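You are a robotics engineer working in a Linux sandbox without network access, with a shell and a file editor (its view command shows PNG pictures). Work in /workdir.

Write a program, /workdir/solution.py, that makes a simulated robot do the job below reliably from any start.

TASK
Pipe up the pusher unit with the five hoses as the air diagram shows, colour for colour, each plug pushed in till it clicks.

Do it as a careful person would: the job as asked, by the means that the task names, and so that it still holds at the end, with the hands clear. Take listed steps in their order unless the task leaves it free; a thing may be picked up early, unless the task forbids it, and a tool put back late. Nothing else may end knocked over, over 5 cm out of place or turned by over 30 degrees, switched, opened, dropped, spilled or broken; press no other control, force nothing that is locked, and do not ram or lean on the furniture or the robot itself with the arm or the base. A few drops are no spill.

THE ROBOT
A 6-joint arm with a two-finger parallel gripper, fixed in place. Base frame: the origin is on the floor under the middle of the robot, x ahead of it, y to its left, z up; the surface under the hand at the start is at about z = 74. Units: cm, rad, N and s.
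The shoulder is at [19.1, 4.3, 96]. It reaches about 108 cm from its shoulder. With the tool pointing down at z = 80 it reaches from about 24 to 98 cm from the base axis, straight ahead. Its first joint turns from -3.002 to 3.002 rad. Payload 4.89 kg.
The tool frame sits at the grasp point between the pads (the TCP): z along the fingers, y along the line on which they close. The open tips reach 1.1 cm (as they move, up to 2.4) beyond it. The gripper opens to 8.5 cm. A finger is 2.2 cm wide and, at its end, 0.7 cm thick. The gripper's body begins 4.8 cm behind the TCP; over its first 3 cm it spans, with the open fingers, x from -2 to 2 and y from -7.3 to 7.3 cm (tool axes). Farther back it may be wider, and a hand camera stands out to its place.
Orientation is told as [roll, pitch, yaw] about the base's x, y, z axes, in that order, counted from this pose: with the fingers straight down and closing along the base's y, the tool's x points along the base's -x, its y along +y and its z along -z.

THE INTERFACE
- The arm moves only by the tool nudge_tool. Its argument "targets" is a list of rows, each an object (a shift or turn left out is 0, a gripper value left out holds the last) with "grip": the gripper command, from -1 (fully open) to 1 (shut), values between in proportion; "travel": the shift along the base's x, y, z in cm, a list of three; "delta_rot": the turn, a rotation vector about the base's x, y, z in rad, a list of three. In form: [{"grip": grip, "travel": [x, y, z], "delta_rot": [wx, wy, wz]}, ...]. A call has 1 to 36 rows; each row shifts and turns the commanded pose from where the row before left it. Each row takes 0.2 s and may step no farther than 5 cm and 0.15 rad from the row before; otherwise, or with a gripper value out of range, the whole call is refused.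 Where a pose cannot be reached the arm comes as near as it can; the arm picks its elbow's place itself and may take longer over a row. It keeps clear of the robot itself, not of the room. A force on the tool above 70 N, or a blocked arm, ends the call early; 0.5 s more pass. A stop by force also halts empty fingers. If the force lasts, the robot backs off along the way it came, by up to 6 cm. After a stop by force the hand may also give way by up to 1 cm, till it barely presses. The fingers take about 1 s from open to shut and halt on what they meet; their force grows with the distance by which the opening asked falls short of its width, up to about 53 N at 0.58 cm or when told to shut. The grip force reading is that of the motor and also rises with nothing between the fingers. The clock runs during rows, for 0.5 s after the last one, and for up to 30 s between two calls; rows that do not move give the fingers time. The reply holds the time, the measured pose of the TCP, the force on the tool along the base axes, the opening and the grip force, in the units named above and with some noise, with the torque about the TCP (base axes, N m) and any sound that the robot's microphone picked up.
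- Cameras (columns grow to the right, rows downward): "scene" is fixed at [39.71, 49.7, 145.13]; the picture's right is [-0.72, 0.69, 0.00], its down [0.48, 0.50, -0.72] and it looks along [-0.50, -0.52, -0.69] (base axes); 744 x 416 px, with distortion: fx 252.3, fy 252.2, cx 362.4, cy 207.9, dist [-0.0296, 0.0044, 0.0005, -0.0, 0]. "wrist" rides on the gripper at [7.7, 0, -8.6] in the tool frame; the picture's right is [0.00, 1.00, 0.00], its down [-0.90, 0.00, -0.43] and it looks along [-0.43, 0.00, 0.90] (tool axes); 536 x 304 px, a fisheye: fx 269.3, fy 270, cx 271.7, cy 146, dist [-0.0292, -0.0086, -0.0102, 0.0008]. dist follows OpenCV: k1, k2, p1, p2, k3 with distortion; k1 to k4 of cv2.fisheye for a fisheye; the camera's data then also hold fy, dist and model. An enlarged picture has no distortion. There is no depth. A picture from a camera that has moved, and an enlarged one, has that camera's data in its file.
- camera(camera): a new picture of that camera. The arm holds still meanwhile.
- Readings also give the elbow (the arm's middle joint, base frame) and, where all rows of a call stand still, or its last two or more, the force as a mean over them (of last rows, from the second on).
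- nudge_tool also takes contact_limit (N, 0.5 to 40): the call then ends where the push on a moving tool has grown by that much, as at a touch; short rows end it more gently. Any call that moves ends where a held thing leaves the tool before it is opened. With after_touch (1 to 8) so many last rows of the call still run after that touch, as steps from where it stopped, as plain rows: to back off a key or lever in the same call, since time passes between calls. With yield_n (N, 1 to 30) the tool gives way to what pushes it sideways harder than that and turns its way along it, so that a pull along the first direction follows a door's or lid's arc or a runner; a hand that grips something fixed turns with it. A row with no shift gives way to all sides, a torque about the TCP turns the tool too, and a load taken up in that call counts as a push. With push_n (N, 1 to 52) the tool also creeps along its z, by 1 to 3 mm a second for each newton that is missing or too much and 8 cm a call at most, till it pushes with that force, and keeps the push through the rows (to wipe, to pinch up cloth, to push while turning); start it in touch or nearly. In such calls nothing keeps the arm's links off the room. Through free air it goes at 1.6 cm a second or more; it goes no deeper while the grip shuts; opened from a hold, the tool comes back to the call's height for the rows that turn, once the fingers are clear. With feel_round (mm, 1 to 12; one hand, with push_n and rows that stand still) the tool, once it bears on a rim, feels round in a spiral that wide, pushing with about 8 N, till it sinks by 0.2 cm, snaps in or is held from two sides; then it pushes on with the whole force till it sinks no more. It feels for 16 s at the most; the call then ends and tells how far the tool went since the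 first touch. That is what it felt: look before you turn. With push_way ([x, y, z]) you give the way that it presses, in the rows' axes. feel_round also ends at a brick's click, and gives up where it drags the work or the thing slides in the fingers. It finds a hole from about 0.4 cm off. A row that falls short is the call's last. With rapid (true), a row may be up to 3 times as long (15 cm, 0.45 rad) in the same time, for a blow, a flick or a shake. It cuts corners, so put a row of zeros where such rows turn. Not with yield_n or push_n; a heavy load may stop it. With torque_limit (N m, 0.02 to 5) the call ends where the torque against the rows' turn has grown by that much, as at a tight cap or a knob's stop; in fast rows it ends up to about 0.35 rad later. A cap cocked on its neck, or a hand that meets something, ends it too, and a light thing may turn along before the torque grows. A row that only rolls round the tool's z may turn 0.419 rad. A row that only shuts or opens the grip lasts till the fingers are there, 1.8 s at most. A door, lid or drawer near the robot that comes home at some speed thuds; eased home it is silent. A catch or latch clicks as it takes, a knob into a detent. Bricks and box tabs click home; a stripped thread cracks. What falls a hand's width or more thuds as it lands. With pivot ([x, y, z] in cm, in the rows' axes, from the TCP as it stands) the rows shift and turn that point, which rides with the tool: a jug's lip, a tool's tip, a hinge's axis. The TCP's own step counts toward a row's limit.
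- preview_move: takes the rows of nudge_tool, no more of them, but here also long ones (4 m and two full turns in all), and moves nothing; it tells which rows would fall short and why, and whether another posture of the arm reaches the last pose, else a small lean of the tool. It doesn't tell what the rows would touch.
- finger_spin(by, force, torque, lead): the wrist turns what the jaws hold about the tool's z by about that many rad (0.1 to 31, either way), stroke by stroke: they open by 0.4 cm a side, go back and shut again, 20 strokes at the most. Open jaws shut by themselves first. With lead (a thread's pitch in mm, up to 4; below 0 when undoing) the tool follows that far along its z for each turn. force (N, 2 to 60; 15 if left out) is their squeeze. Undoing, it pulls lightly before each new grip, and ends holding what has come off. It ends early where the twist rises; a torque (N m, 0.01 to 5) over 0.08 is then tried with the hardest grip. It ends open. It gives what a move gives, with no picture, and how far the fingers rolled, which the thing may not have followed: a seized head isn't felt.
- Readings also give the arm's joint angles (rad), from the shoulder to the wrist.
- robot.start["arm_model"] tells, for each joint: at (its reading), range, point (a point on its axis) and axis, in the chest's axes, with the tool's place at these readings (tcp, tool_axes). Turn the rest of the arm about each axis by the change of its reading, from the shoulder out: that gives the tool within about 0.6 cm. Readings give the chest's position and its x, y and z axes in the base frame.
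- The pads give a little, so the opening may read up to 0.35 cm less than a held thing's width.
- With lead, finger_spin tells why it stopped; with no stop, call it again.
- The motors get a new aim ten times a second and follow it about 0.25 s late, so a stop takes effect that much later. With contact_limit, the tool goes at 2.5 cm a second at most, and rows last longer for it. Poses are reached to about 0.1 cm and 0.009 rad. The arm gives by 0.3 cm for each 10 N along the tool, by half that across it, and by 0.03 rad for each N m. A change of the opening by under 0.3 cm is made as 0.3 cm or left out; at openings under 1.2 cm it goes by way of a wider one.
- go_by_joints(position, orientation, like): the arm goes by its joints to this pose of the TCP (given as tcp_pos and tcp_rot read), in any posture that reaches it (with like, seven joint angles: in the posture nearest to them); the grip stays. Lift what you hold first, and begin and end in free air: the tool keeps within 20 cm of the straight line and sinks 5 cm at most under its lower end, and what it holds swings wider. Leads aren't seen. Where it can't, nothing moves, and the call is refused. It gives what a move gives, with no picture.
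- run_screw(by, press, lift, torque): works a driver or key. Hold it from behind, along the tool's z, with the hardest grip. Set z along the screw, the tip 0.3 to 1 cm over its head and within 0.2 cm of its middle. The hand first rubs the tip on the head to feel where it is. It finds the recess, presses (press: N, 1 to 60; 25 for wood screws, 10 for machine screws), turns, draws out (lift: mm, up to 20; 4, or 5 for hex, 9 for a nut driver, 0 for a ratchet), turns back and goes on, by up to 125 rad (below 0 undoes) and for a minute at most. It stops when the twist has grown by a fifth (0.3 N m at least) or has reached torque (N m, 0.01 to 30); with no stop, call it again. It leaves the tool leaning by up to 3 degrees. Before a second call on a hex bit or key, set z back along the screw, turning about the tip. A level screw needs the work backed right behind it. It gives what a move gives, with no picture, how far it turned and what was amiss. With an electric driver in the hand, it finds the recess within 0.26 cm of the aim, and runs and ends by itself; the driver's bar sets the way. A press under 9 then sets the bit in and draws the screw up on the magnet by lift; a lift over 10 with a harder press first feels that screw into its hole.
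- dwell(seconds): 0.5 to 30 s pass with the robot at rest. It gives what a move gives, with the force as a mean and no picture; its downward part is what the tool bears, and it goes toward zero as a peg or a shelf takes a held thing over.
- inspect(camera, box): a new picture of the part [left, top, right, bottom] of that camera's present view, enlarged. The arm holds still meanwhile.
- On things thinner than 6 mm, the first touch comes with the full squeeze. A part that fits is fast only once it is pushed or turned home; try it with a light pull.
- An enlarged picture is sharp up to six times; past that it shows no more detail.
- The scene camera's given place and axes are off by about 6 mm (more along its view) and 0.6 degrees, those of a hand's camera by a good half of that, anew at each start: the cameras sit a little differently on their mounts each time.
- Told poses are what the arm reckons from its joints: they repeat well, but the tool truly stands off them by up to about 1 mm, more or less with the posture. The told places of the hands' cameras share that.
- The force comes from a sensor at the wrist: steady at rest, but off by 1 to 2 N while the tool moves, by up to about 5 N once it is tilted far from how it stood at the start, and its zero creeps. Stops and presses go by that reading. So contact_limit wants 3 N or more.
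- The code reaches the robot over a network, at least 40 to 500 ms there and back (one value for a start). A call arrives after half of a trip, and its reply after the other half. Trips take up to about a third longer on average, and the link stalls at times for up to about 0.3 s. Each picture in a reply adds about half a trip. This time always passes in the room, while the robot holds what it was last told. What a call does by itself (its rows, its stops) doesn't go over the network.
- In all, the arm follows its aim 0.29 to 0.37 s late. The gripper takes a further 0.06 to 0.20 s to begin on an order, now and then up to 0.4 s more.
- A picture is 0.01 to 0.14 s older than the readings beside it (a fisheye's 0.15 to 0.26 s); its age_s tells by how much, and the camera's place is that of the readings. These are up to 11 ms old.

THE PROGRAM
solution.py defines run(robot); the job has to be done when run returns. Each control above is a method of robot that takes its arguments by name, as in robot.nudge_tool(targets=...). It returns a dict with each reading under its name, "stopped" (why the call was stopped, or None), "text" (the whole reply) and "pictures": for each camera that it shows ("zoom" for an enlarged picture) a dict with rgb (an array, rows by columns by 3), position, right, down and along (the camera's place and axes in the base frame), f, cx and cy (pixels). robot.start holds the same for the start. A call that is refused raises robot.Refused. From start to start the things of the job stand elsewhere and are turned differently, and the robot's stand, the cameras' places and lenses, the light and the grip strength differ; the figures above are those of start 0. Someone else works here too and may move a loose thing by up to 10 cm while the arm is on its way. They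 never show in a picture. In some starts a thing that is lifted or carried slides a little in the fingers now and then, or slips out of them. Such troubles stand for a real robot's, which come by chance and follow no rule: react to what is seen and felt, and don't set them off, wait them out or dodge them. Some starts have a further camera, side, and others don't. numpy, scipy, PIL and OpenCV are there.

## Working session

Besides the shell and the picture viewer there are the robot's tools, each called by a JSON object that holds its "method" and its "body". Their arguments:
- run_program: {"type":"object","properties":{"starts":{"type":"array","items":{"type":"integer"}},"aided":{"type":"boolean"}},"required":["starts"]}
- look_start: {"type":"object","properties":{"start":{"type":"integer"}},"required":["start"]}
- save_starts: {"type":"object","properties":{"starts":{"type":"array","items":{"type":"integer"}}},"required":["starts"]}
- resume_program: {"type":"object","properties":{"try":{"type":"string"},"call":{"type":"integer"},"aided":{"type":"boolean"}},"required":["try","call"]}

Start 0 reads:
time: 0.0
tcp_pos: [31.6, -35.24, 104.52]
tcp_rot: [0.0, 0.0, 0.002]
contact_force: [0.0, 0.0, 0.0]
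ft_torque: [0.0, 0.0, 0.0]
width: 8.52
grasp_force: 0.2
joint angles: [-1.255, -0.157, 0.0, 1.965, 1.81, 1.571, -1.257]
elbow: [4.61, 6.52, 138.02]
chest position: [-0.01, 0.02, 95.98]
chest axes: [[1.0, 0.0002, 0.0], [-0.0002, 1.0, 0.0], [0.0, 0.0, 1.0]]
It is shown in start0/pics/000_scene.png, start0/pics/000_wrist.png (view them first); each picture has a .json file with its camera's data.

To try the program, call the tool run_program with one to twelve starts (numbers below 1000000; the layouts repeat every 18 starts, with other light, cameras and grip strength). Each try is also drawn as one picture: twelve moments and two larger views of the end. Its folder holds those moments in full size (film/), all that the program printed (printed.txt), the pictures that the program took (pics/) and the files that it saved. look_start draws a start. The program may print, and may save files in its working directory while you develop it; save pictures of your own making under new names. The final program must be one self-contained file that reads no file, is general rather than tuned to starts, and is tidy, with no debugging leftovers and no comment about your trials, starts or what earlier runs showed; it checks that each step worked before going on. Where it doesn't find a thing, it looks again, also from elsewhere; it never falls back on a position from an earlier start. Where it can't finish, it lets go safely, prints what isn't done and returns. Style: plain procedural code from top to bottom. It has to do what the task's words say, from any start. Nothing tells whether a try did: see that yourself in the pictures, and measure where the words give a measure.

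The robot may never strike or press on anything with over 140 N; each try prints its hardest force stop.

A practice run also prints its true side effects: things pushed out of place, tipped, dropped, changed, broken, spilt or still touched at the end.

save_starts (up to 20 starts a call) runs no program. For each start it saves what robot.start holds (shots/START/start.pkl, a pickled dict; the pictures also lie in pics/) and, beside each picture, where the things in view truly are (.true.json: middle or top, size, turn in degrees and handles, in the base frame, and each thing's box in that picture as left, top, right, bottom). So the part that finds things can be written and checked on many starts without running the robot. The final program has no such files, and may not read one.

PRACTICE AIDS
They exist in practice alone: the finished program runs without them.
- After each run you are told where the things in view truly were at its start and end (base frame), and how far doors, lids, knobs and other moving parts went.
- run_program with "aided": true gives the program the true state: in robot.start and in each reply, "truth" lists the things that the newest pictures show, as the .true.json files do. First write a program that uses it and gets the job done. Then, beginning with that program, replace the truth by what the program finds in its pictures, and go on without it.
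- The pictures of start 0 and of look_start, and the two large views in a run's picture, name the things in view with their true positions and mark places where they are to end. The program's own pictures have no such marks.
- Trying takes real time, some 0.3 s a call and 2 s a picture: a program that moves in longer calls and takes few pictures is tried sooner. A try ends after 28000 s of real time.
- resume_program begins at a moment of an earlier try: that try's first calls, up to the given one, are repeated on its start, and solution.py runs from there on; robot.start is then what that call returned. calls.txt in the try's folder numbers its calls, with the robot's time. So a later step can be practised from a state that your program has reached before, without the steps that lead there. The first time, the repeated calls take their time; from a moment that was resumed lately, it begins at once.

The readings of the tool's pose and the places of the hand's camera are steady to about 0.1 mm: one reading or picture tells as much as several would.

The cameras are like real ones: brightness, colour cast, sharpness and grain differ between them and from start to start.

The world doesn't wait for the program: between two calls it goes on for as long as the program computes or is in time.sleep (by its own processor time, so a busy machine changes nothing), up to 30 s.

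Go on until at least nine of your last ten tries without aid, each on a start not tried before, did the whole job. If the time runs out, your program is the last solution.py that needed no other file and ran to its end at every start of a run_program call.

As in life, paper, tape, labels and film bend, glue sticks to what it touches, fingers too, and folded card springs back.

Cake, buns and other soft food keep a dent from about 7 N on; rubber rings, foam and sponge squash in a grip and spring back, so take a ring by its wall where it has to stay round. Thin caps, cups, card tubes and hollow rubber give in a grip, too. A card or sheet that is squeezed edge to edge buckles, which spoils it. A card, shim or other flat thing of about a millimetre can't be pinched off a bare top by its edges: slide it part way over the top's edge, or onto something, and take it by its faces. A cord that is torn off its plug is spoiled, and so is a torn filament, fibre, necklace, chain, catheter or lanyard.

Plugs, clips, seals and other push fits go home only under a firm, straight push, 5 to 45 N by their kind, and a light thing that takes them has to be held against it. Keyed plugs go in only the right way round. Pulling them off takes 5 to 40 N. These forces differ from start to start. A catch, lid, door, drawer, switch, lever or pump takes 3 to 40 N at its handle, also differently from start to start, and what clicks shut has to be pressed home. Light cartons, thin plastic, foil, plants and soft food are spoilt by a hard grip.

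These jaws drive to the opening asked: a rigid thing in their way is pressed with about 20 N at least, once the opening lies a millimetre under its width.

```bash
cd /workdir; ls -laR . | head -50; cat start0/pics/*.json; nproc; free -g; python3 -c "import cv2, scipy, numpy; print(cv2.__version__, scipy.__version__, numpy.__version__)"
```

```text
.:
total 16
drwxr-xr-x  4 agent agent 4096 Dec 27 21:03 .
drwxr-xr-x 22 root  root  4096 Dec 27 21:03 ..
drwxr-xr-x  2 agent agent 4096 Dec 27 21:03 pics
drwxr-xr-x  3 agent agent 4096 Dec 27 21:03 start0

./pics:
total 8
drwxr-xr-x 2 agent agent 4096 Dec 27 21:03 .
drwxr-xr-x 4 agent agent 4096 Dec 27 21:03 ..

./start0:
total 12
drwxr-xr-x 3 agent agent 4096 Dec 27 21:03 .
drwxr-xr-x 4 agent agent 4096 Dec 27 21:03 ..
drwxr-xr-x 2 agent agent 4096 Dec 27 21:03 pics

./start0/pics:
total 692
drwxr-xr-x 2 agent agent   4096 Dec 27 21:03 .
drwxr-xr-x 3 agent agent   4096 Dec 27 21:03 ..
-rw-r--r-- 1 agent agent    270 Jan  1  1970 000_scene.json
-rw-r--r-- 1 agent agent 423551 Jan  1  1970 000_scene.png
-rw-r--r-- 1 agent agent    268 Jan  1  1970 000_wrist.json
-rw-r--r-- 1 agent agent 265703 Jan  1  1970 000_wrist.png
{"position": [39.71, 49.7, 145.13], "right": [-0.7228, 0.6911, 0.0], "down": [0.4775, 0.4994, -0.7229], "along": [-0.4995, -0.5225, -0.691], "f": 252.3, "cx": 362.4, "cy": 207.9, "fy": 252.2, "dist": [-0.0296, 0.0044, 0.0005, -0.0, 0], "model": "radial", "age_s": 0.046}{"position": [23.92, -35.33, 113.16], "right": [-0.0013, 1.0, 0.0014], "down": [0.9029, 0.0005, 0.43], "along": [0.43, 0.0018, -0.9029], "f": 269.3, "cx": 271.7, "cy": 146.0, "fy": 270.0, "dist": [-0.0292, -0.0086, -0.0102, 0.0008], "model": "fisheye", "age_s": 0.256}2
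               total        used        free      shared  buff/cache   available
Mem:               3           0           3           0           0           3
Swap:              0           0           0
4.12.0 1.16.1 2.3.5
```

View /workdir/start0/pics/000_scene.png

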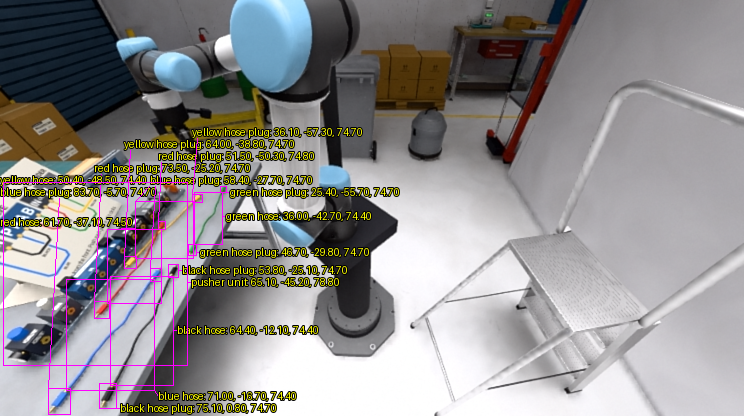

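View /workdir/start0/pics/000_wrist.png

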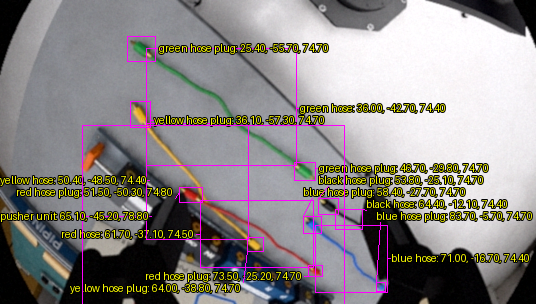

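{"method": "save_starts", "body": {"starts": [0,1,2,3,4,5,6,7,8,9,10,11,12,13,14,15,16,17]}}

```text
shots/0: start.pkl, pics/000_scene.true.json, pics/000_wrist.true.json
shots/1: start.pkl, pics/000_scene.true.json, pics/000_wrist.true.json
shots/2: start.pkl, pics/000_scene.true.json, pics/000_wrist.true.json
shots/3: start.pkl, pics/000_scene.true.json, pics/000_wrist.true.json
shots/4: start.pkl, pics/000_scene.true.json, pics/000_wrist.true.json
shots/5: start.pkl, pics/000_scene.true.json, pics/000_wrist.true.json
shots/6: start.pkl, pics/000_scene.true.json, pics/000_wrist.true.json
shots/7: start.pkl, pics/000_scene.true.json, pics/000_wrist.true.json
shots/8: start.pkl, pics/000_scene.true.json, pics/000_wrist.true.json
shots/9: start.pkl, pics/000_scene.true.json, pics/000_wrist.true.json
shots/10: start.pkl, pics/000_scene.true.json, pics/000_wrist.true.json
shots/11: start.pkl, pics/000_scene.true.json, pics/000_wrist.true.json
shots/12: start.pkl, pics/000_scene.true.json, pics/000_wrist.true.json
shots/13: start.pkl, pics/000_scene.true.json, pics/000_wrist.true.json
shots/14: start.pkl, pics/000_scene.true.json, pics/000_wrist.true.json
shots/15: start.pkl, pics/000_scene.true.json, pics/000_wrist.true.json
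shots/16: start.pkl, pics/000_scene.true.json, pics/000_wrist.true.json
shots/17: start.pkl, pics/000_scene.true.json, pics/000_wrist.true.json
```

{"method": "look_start", "body": {"start": 1}}

```text
time: 0.0
tcp_pos: [43.76, -41.57, 106.58]
tcp_rot: [-0.001, 0.0, 0.002]
contact_force: [0.0, 0.0, 0.0]
ft_torque: [0.0, 0.0, 0.0]
width: 8.53
grasp_force: 0.0
joint angles: [-1.075, 0.141, 0.0, 1.618, 1.759, 1.571, -1.077]
elbow: [9.5, -4.89, 138.1]
chest position: [0.0, 0.01, 96.01]
chest axes: [[1.0, 0.0002, 0.0], [-0.0002, 1.0, 0.0], [0.0, 0.0, 1.0]]
pictures: runs/002_start1/pics/000_scene.png, runs/002_start1/pics/000_wrist.png
```

```bash
cd /workdir; ls -R shots/0 runs; cat shots/0/pics/000_scene.true.json; echo; cat shots/0/pics/000_wrist.true.json; python3 -c "
import pickle
d=pickle.load(open('shots/0/start.pkl','rb'))
for k,v in d.items():
    if k=='pictures':
        for c,p in v.items():
            print(c,{a:(b if a!='rgb' else b.shape) for a,b in p.items()})
    else: print(k,':',v)
"
```

```text
runs:
002_start1

runs/002_start1:
pics

runs/002_start1/pics:
000_scene.json
000_scene.png
000_wrist.json
000_wrist.png

shots/0:
pics
start.pkl

shots/0/pics:
000_scene.json
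000_scene.png
000_scene.true.json
000_wrist.json
000_wrist.png
000_wrist.true.json
{"time_s": 0.0, "things": [{"name": "blue hose", "centre": [71.0, -16.7, 74.4], "corners": [[82.1, -7.2, 74.7], [82.1, -7.2, 74.7], [60.0, -26.3, 74.7], [60.0, -26.3, 74.7]], "top_z": 74.7, "box": [66, 279, 154, 390]}, {"name": "blue hose plug", "centre": [83.7, -5.7, 74.7], "size": [1.6, 1.6, 4.7], "yaw": -49.0, "tilt": 90, "foot_top_z": [73.7, 75.8], "box": [48, 388, 70, 414]}, {"name": "blue hose plug", "centre": [58.4, -27.7, 74.7], "size": [1.6, 1.6, 4.7], "yaw": -49.0, "tilt": 90, "foot_top_z": [73.7, 75.8], "box": [150, 268, 161, 281]}, {"name": "black hose", "centre": [64.4, -12.1, 74.4], "corners": [[55.1, -23.4, 74.7], [73.7, -0.9, 74.7], [73.7, -0.9, 74.7], [55.1, -23.4, 74.7]], "top_z": 74.7, "box": [110, 276, 173, 385]}, {"name": "black hose plug", "centre": [75.1, 0.8, 74.7], "size": [1.6, 1.6, 4.7], "yaw": -39.0, "tilt": 90, "foot_top_z": [73.7, 75.8], "box": [99, 383, 116, 408]}, {"name": "black hose plug", "centre": [53.8, -25.1, 74.7], "size": [1.6, 1.6, 4.7], "yaw": -39.0, "tilt": 90, "foot_top_z": [73.7, 75.8], "box": [168, 264, 178, 277]}, {"name": "red hose", "centre": [61.7, -37.1, 74.5], "corners": [[52.7, -48.6, 74.9], [71.8, -26.6, 74.7], [71.8, -26.6, 74.7], [52.7, -48.6, 74.9]], "top_z": 74.9, "box": [107, 229, 161, 303]}, {"name": "red hose plug", "centre": [73.5, -25.2, 74.7], "size": [1.6, 1.6, 4.7], "yaw": -49.0, "tilt": 90, "foot_top_z": [73.7, 75.8], "box": [94, 301, 109, 318]}, {"name": "red hose plug", "centre": [51.5, -50.3, 74.8], "size": [1.6, 1.6, 4.7], "yaw": -41.0, "tilt": 88, "foot_top_z": [73.6, 75.9], "box": [158, 221, 165, 229]}, {"name": "green hose", "centre": [36.0, -42.7, 74.4], "corners": [[26.8, -54.0, 74.7], [45.3, -31.5, 74.7], [45.3, -31.5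, 74.7], [26.8, -54.0, 74.7]], "top_z": 74.7, "box": [194, 192, 222, 244]}, {"name": "green hose plug", "centre": [46.7, -29.8, 74.7], "size": [1.6, 1.6, 4.7], "yaw": -39.0, "tilt": 90, "foot_top_z": [73.7, 75.8], "box": [188, 244, 196, 255]}, {"name": "green hose plug", "centre": [25.4, -55.7, 74.7], "size": [1.6, 1.6, 4.7], "yaw": -39.0, "tilt": 90, "foot_top_z": [73.7, 75.8], "box": [220, 186, 226, 192]}, {"name": "yellow hose", "centre": [50.4, -48.5, 74.4], "corners": [[62.3, -40.1, 74.7], [62.3, -40.1, 74.7], [38.0, -56.3, 74.7], [38.0, -56.3, 74.7]], "top_z": 74.7, "box": [135, 201, 193, 258]}, {"name": "yellow hose plug", "centre": [64.0, -38.8, 74.7], "size": [1.6, 1.6, 4.7], "yaw": -52.0, "tilt": 90, "foot_top_z": [73.7, 75.8], "box": [124, 256, 136, 268]}, {"name": "yellow hose plug", "centre": [36.1, -57.3, 74.7], "size": [1.6, 1.6, 4.7], "yaw": -61.0, "tilt": 90, "foot_top_z": [73.7, 75.8], "box": [192, 194, 202, 202]}, {"name": "pusher unit", "centre": [65.1, -45.2, 78.8], "size": [68.6, 7.6, 9.6], "yaw": -135.0, "tilt": 0, "foot_top_z": [74.0, 83.6], "box": [3, 182, 187, 365]}]}
{"time_s": 0.0, "things": [{"name": "blue hose", "centre": [71.0, -16.7, 74.4], "corners": [[82.1, -7.2, 74.7], [82.1, -7.2, 74.7], [60.0, -26.3, 74.7], [60.0, -26.3, 74.7]], "top_z": 74.7, "box": [315, 225, 387, 292]}, {"name": "blue hose plug", "centre": [83.7, -5.7, 74.7], "size": [1.6, 1.6, 4.7], "yaw": -49.0, "tilt": 90, "foot_top_z": [73.7, 75.8], "box": [376, 282, 385, 291]}, {"name": "blue hose plug", "centre": [58.4, -27.7, 74.7], "size": [1.6, 1.6, 4.7], "yaw": -49.0, "tilt": 90, "foot_top_z": [73.7, 75.8], "box": [303, 216, 321, 233]}, {"name": "black hose", "centre": [64.4, -12.1, 74.4], "corners": [[55.1, -23.4, 74.7], [73.7, -0.9, 74.7], [73.7, -0.9, 74.7], [55.1, -23.4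, 74.7]], "top_z": 74.7, "box": [335, 209, 362, 229]}, {"name": "black hose plug", "centre": [75.1, 0.8, 74.7], "size": [1.6, 1.6, 4.7], "yaw": -39.0, "tilt": 90, "foot_top_z": [73.7, 75.8]}, {"name": "black hose plug", "centre": [53.8, -25.1, 74.7], "size": [1.6, 1.6, 4.7], "yaw": -39.0, "tilt": 90, "foot_top_z": [73.7, 75.8], "box": [318, 198, 338, 214]}, {"name": "red hose", "centre": [61.7, -37.1, 74.5], "corners": [[52.7, -48.6, 74.9], [71.8, -26.6, 74.7], [71.8, -26.6, 74.7], [52.7, -48.6, 74.9]], "top_z": 74.9, "box": [200, 200, 313, 267]}, {"name": "red hose plug", "centre": [73.5, -25.2, 74.7], "size": [1.6, 1.6, 4.7], "yaw": -49.0, "tilt": 90, "foot_top_z": [73.7, 75.8], "box": [308, 265, 322, 276]}, {"name": "red hose plug", "centre": [51.5, -50.3, 74.8], "size": [1.6, 1.6, 4.7], "yaw": -41.0, "tilt": 88, "foot_top_z": [73.6, 75.9], "box": [179, 187, 202, 202]}, {"name": "green hose", "centre": [36.0, -42.7, 74.4], "corners": [[26.8, -54.0, 74.7], [45.3, -31.5, 74.7], [45.3, -31.5, 74.7], [26.8, -54.0, 74.7]], "top_z": 74.7, "box": [146, 48, 296, 165]}, {"name": "green hose plug", "centre": [46.7, -29.8, 74.7], "size": [1.6, 1.6, 4.7], "yaw": -39.0, "tilt": 90, "foot_top_z": [73.7, 75.8], "box": [294, 162, 315, 180]}, {"name": "green hose plug", "centre": [25.4, -55.7, 74.7], "size": [1.6, 1.6, 4.7], "yaw": -39.0, "tilt": 90, "foot_top_z": [73.7, 75.8], "box": [127, 36, 155, 61]}, {"name": "yellow hose", "centre": [50.4, -48.5, 74.4], "corners": [[62.3, -40.1, 74.7], [62.3, -40.1, 74.7], [38.0, -56.3, 74.7], [38.0, -56.3, 74.7]], "top_z": 74.7, "box": [146, 123, 248, 239]}, {"name": "yellow hose plug", "centre": [64.0, -38.8, 74.7], "size": [1.6, 1.6, 4.7], "yaw": -52.0, "tilt": 90, "foot_top_z": [73.7, 75.8], "box": [247, 237, 263, 251]}, {"name": "yellow hose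 plug", "centre": [36.1, -57.3, 74.7], "size": [1.6, 1.6, 4.7], "yaw": -61.0, "tilt": 90, "foot_top_z": [73.7, 75.8], "box": [130, 101, 150, 127]}, {"name": "pusher unit", "centre": [65.1, -45.2, 78.8], "size": [68.6, 7.6, 9.6], "yaw": -135.0, "tilt": 0, "foot_top_z": [74.0, 83.6], "box": [82, 125, 344, 311]}]}stopped : None
text : time: 0.0
tcp_pos: [31.6, -35.24, 104.52]
tcp_rot: [0.0, 0.0, 0.002]
contact_force: [0.0, 0.0, 0.0]
ft_torque: [0.0, 0.0, 0.0]
width: 8.52
grasp_force: 0.2
joint angles: [-1.255, -0.157, 0.0, 1.965, 1.81, 1.571, -1.257]
elbow: [4.61, 6.52, 138.02]
chest position: [-0.01, 0.02, 95.98]
chest axes: [[1.0, 0.0002, 0.0], [-0.0002, 1.0, 0.0], [0.0, 0.0, 1.0]]
time : 0.0
tcp_pos : [31.6, -35.24, 104.52]
tcp_rot : [0.0, 0.0, 0.002]
contact_force : [0.0, 0.0, 0.0]
ft_torque : [0.0, 0.0, 0.0]
width : 8.52
grasp_force : 0.2
joint angles : [-1.255, -0.157, 0.0, 1.965, 1.81, 1.571, -1.257]
elbow : [4.61, 6.52, 138.02]
chest position : [-0.01, 0.02, 95.98]
chest axes : [[1.0, 0.0002, 0.0], [-0.0002, 1.0, 0.0], [0.0, 0.0, 1.0]]
scene {'position': array([ 39.71,  49.7 , 145.13]), 'right': array([-0.7228,  0.6911,  0.    ]), 'down': array([ 0.4775,  0.4994, -0.7229]), 'along': array([-0.4995, -0.5225, -0.691 ]), 'f': 252.3, 'cx': 362.4, 'cy': 207.9, 'fy': 252.2, 'dist': array([-0.0296,  0.0044,  0.0005, -0.    ,  0.    ]), 'model': 'radial', 'age_s': 0.046, 'rgb': (416, 744, 3)}
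wrist {'position': array([ 23.92, -35.33, 113.16]), 'right': array([-0.0013,  1.    ,  0.0014]), 'down': array([9.029e-01, 5.000e-04, 4.300e-01]), 'along': array([ 0.43  ,  0.0018, -0.9029]), 'f': 269.3, 'cx': 271.7, 'cy': 146.0, 'fy': 270.0, 'dist': array([-0.0292, -0.0086, -0.0102,  0.0008]), 'model': 'fisheye', 'age_s': 0.256, 'rgb': (304, 536, 3)}
arm_model : {'at': [-1.25524, -0.15673, 0.0, 1.96594, 1.80921, 1.57097, -1.25629], 'range': [[-2.96706, 2.96706], [-1.65806, 1.95477], [0.0, 0.0], [0.03491, 2.86234], [-1.15192, 4.76475], [-2.96706, 2.96706], [-3.05433, 3.05433]], 'point': [[6.0, 0.0, 0.0], [19.12, 4.28, 0.0], [19.12, 4.28, 0.0], [4.61, 6.52, 41.98], [16.43, -29.69, 32.72], [28.5, -25.75, 32.72], [31.6, -35.25, 22.72]], 'axis': [[0.0, 0.0, 1.0], [0.9506, 0.3103, 0.0], [0.0, 0.0, 0.0], [0.9506, 0.3103, 0.0], [-0.9506, -0.3103, 0.0], [-0.3103, 0.9506, 0.0002], [-0.0003, 0.0001, -1.0]], 'slides': [False, False, False, False, False, False, False], 'tcp': [31.6, -35.25, 8.51], 'tool_axes': [[-1.0, -0.001, 0.0003], [-0.001, 1.0, 0.0001], [-0.0003, 0.0001, -1.0]]}
```

View /workdir/runs/002_start1/pics/000_scene.png

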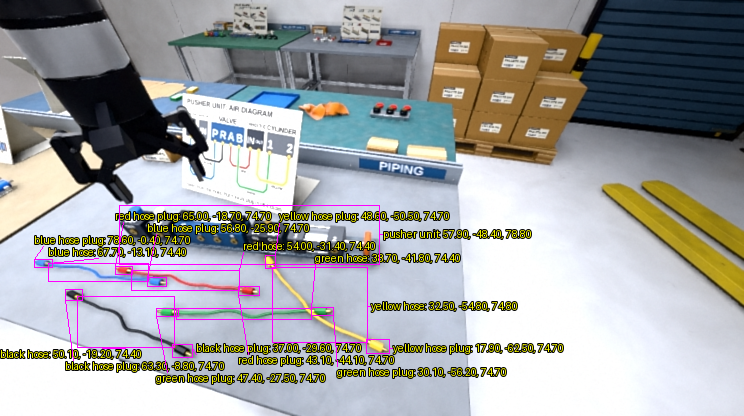

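View /workdir/runs/002_start1/pics/000_wrist.png

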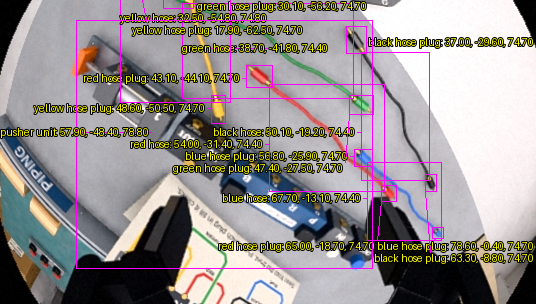

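```bash
cd /workdir; mkdir -p tmp; cat > tmp/mont.py <<'E'
import pickle, numpy as np, cv2
from PIL import Image
for cam in ['scene','wrist']:
    ims=[]
    for s in range(18):
        d=pickle.load(open(f'shots/{s}/start.pkl','rb'))
        im=d['pictures'][cam]['rgb'].copy()
        if cam=='scene': print(s, d['tcp_pos'], d['tcp_rot'], {c:(p['rgb'].shape,round(p['f']),p['model'] if 'model' in p else None) for c,p in d['pictures'].items()}, d['pictures']['scene']['position'], d['chest position'])
        im=cv2.resize(im,(640,360))
        cv2.putText(im,str(s),(5,25),0,0.9,(255,0,255),2)
        ims.append(im)
    for k in range(2):
        g=np.vstack([np.hstack(ims[k*9+r*3:k*9+r*3+3]) for r in range(3)])
        Image.fromarray(g).save(f'tmp/m_{cam}{k}.png')
E
python3 tmp/mont.py; python3 - <<'E'
import json
for s in range(18):
    seen={}
    for c in ['scene','wrist']:
        for t in json.load(open(f'/workdir/shots/{s}/pics/000_{c}.true.json'))['things']:
            seen[(t['name'],tuple(t['centre']))]=t
    print(s,[(t['centre'],t['size'],t['yaw']) for t in seen.values() if t['name']=='pusher unit'], sorted(set(k[0] for k in seen if 'hose' not in k[0])))
E
```

```text
0 [31.6, -35.24, 104.52] [0.0, 0.0, 0.002] {'scene': ((416, 744, 3), 252, 'radial'), 'wrist': ((304, 536, 3), 269, 'fisheye')} [ 39.71  49.7  145.13] [-0.01, 0.02, 95.98]
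1 [43.76, -41.57, 106.58] [-0.001, 0.0, 0.002] {'scene': ((416, 744, 3), 257, 'radial'), 'wrist': ((304, 536, 3), 269, 'fisheye')} [  5.36 -50.22 129.13] [0.0, 0.01, 96.01]
2 [29.66, -49.78, 111.94] [0.0, 0.0, 0.0] {'scene': ((416, 744, 3), 334, 'radial'), 'wrist': ((304, 536, 3), 269, 'fisheye')} [  5.42 -50.09 129.14] [-0.0, -0.01, 96.0]
3 [11.69, -42.41, 105.96] [0.0, 0.0, 0.0] {'scene': ((416, 744, 3), 249, 'radial'), 'wrist': ((304, 536, 3), 269, 'fisheye')} [  5.35 -64.93 129.07] [-0.01, 0.0, 96.02]
4 [45.43, -11.57, 105.81] [-0.002, 0.0, 0.002] {'scene': ((416, 744, 3), 370, 'radial'), 'wrist': ((304, 536, 3), 269, 'fisheye')} [  5.29 -49.84 145.05] [-0.02, -0.0, 96.01]
5 [47.29, -39.24, 105.52] [0.0, 0.0, 0.0] {'scene': ((416, 744, 3), 242, 'radial'), 'wrist': ((304, 536, 3), 269, 'fisheye')} [  5.13 -64.58 129.15] [0.02, 0.01, 96.0]
6 [22.67, -47.69, 108.7] [-0.002, 0.0, 0.0] {'scene': ((416, 744, 3), 347, 'radial'), 'wrist': ((304, 536, 3), 269, 'fisheye')} [ 40.2   49.5  145.32] [0.02, -0.01, 96.01]
7 [57.8, -10.47, 107.01] [0.0, 0.001, 0.0] {'scene': ((416, 744, 3), 255, 'radial'), 'wrist': ((304, 536, 3), 269, 'fisheye')} [ 40.4   49.75 145.19] [0.0, -0.0, 95.99]
8 [55.15, 9.93, 104.91] [0.0, 0.0, 0.001] {'scene': ((416, 744, 3), 242, 'radial'), 'wrist': ((304, 536, 3), 269, 'fisheye')} [ 40.12 -49.77 145.02] [0.02, 0.01, 96.0]
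9 [24.51, -57.88, 109.7] [-0.002, 0.0, 0.0] {'scene': ((416, 744, 3), 319, 'radial'), 'wrist': ((304, 536, 3), 269, 'fisheye')} [ 39.88 -64.95 144.97] [0.02, -0.0, 96.0]
10 [56.56, -26.23, 109.63] [-0.002, 0.0, 0.0] {'scene': ((416, 744, 3), 287, 'radial'), 'wrist': ((304, 536, 3), 269, 'fisheye')} [ 40.32  64.62 129.22] [-0.0, -0.0, 96.01]
11 [54.59, -12.84, 109.88] [-0.002, -0.002, -0.002] {'scene': ((416, 744, 3), 313, 'radial'), 'wrist': ((304, 536, 3), 269, 'fisheye')} [ 22.28  49.54 129.31] [0.01, -0.02, 95.99]
12 [41.51, -38.55, 103.22] [-0.002, 0.0, 0.002] {'scene': ((416, 744, 3), 272, 'radial'), 'wrist': ((304, 536, 3), 269, 'fisheye')} [ 39.7   64.57 145.3 ] [-0.02, -0.0, 96.01]
13 [9.28, -45.33, 103.33] [0.0, 0.0, 0.0] {'scene': ((416, 744, 3), 324, 'radial'), 'wrist': ((304, 536, 3), 269, 'fisheye')} [ 22.15 -64.8  145.01] [0.01, -0.02, 95.99]
14 [54.08, -24.88, 102.73] [-0.002, -0.002, 0.002] {'scene': ((416, 744, 3), 338, 'radial'), 'wrist': ((304, 536, 3), 269, 'fisheye')} [ 40.16  64.55 145.2 ] [-0.01, 0.0, 95.98]
15 [50.28, -18.51, 106.26] [-0.001, 0.002, 0.0] {'scene': ((416, 744, 3), 242, 'radial'), 'wrist': ((304, 536, 3), 269, 'fisheye')} [ 39.86 -64.71 129.05] [0.0, -0.01, 96.0]
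16 [59.57, 7.86, 109.12] [0.0, -0.002, 0.0] {'scene': ((416, 744, 3), 322, 'radial'), 'wrist': ((304, 536, 3), 269, 'fisheye')} [ 40.03  64.52 145.2 ] [-0.0, -0.0, 96.01]
17 [53.74, -13.0, 101.73] [0.0, 0.0, 0.0] {'scene': ((416, 744, 3), 338, 'radial'), 'wrist': ((304, 536, 3), 269, 'fisheye')} [ 39.97 -64.74 145.02] [-0.01, -0.0, 96.01]
0 [([65.1, -45.2, 78.8], [68.6, 7.6, 9.6], -135.0)] ['pusher unit']
1 [([57.9, -48.4, 78.8], [68.6, 7.6, 9.6], -128.0)] ['pusher unit']
2 [] []
3 [] []
4 [] []
5 [([57.9, -46.0, 78.8], [68.6, 7.6, 9.6], -128.0)] ['pusher unit']
6 [] []
7 [] []
8 [] []
9 [] []
10 [([74.2, -46.6, 78.8], [68.6, 7.6, 9.6], -131.0)] ['pusher unit']
11 [] []
12 [([57.9, -56.8, 78.8], [68.6, 7.6, 9.6], -130.0)] ['pusher unit']
13 [] []
14 [([54.9, -48.4, 78.8], [68.6, 7.6, 9.6], -141.0)] ['pusher unit']
15 [] []
16 [] []
17 [] []
```

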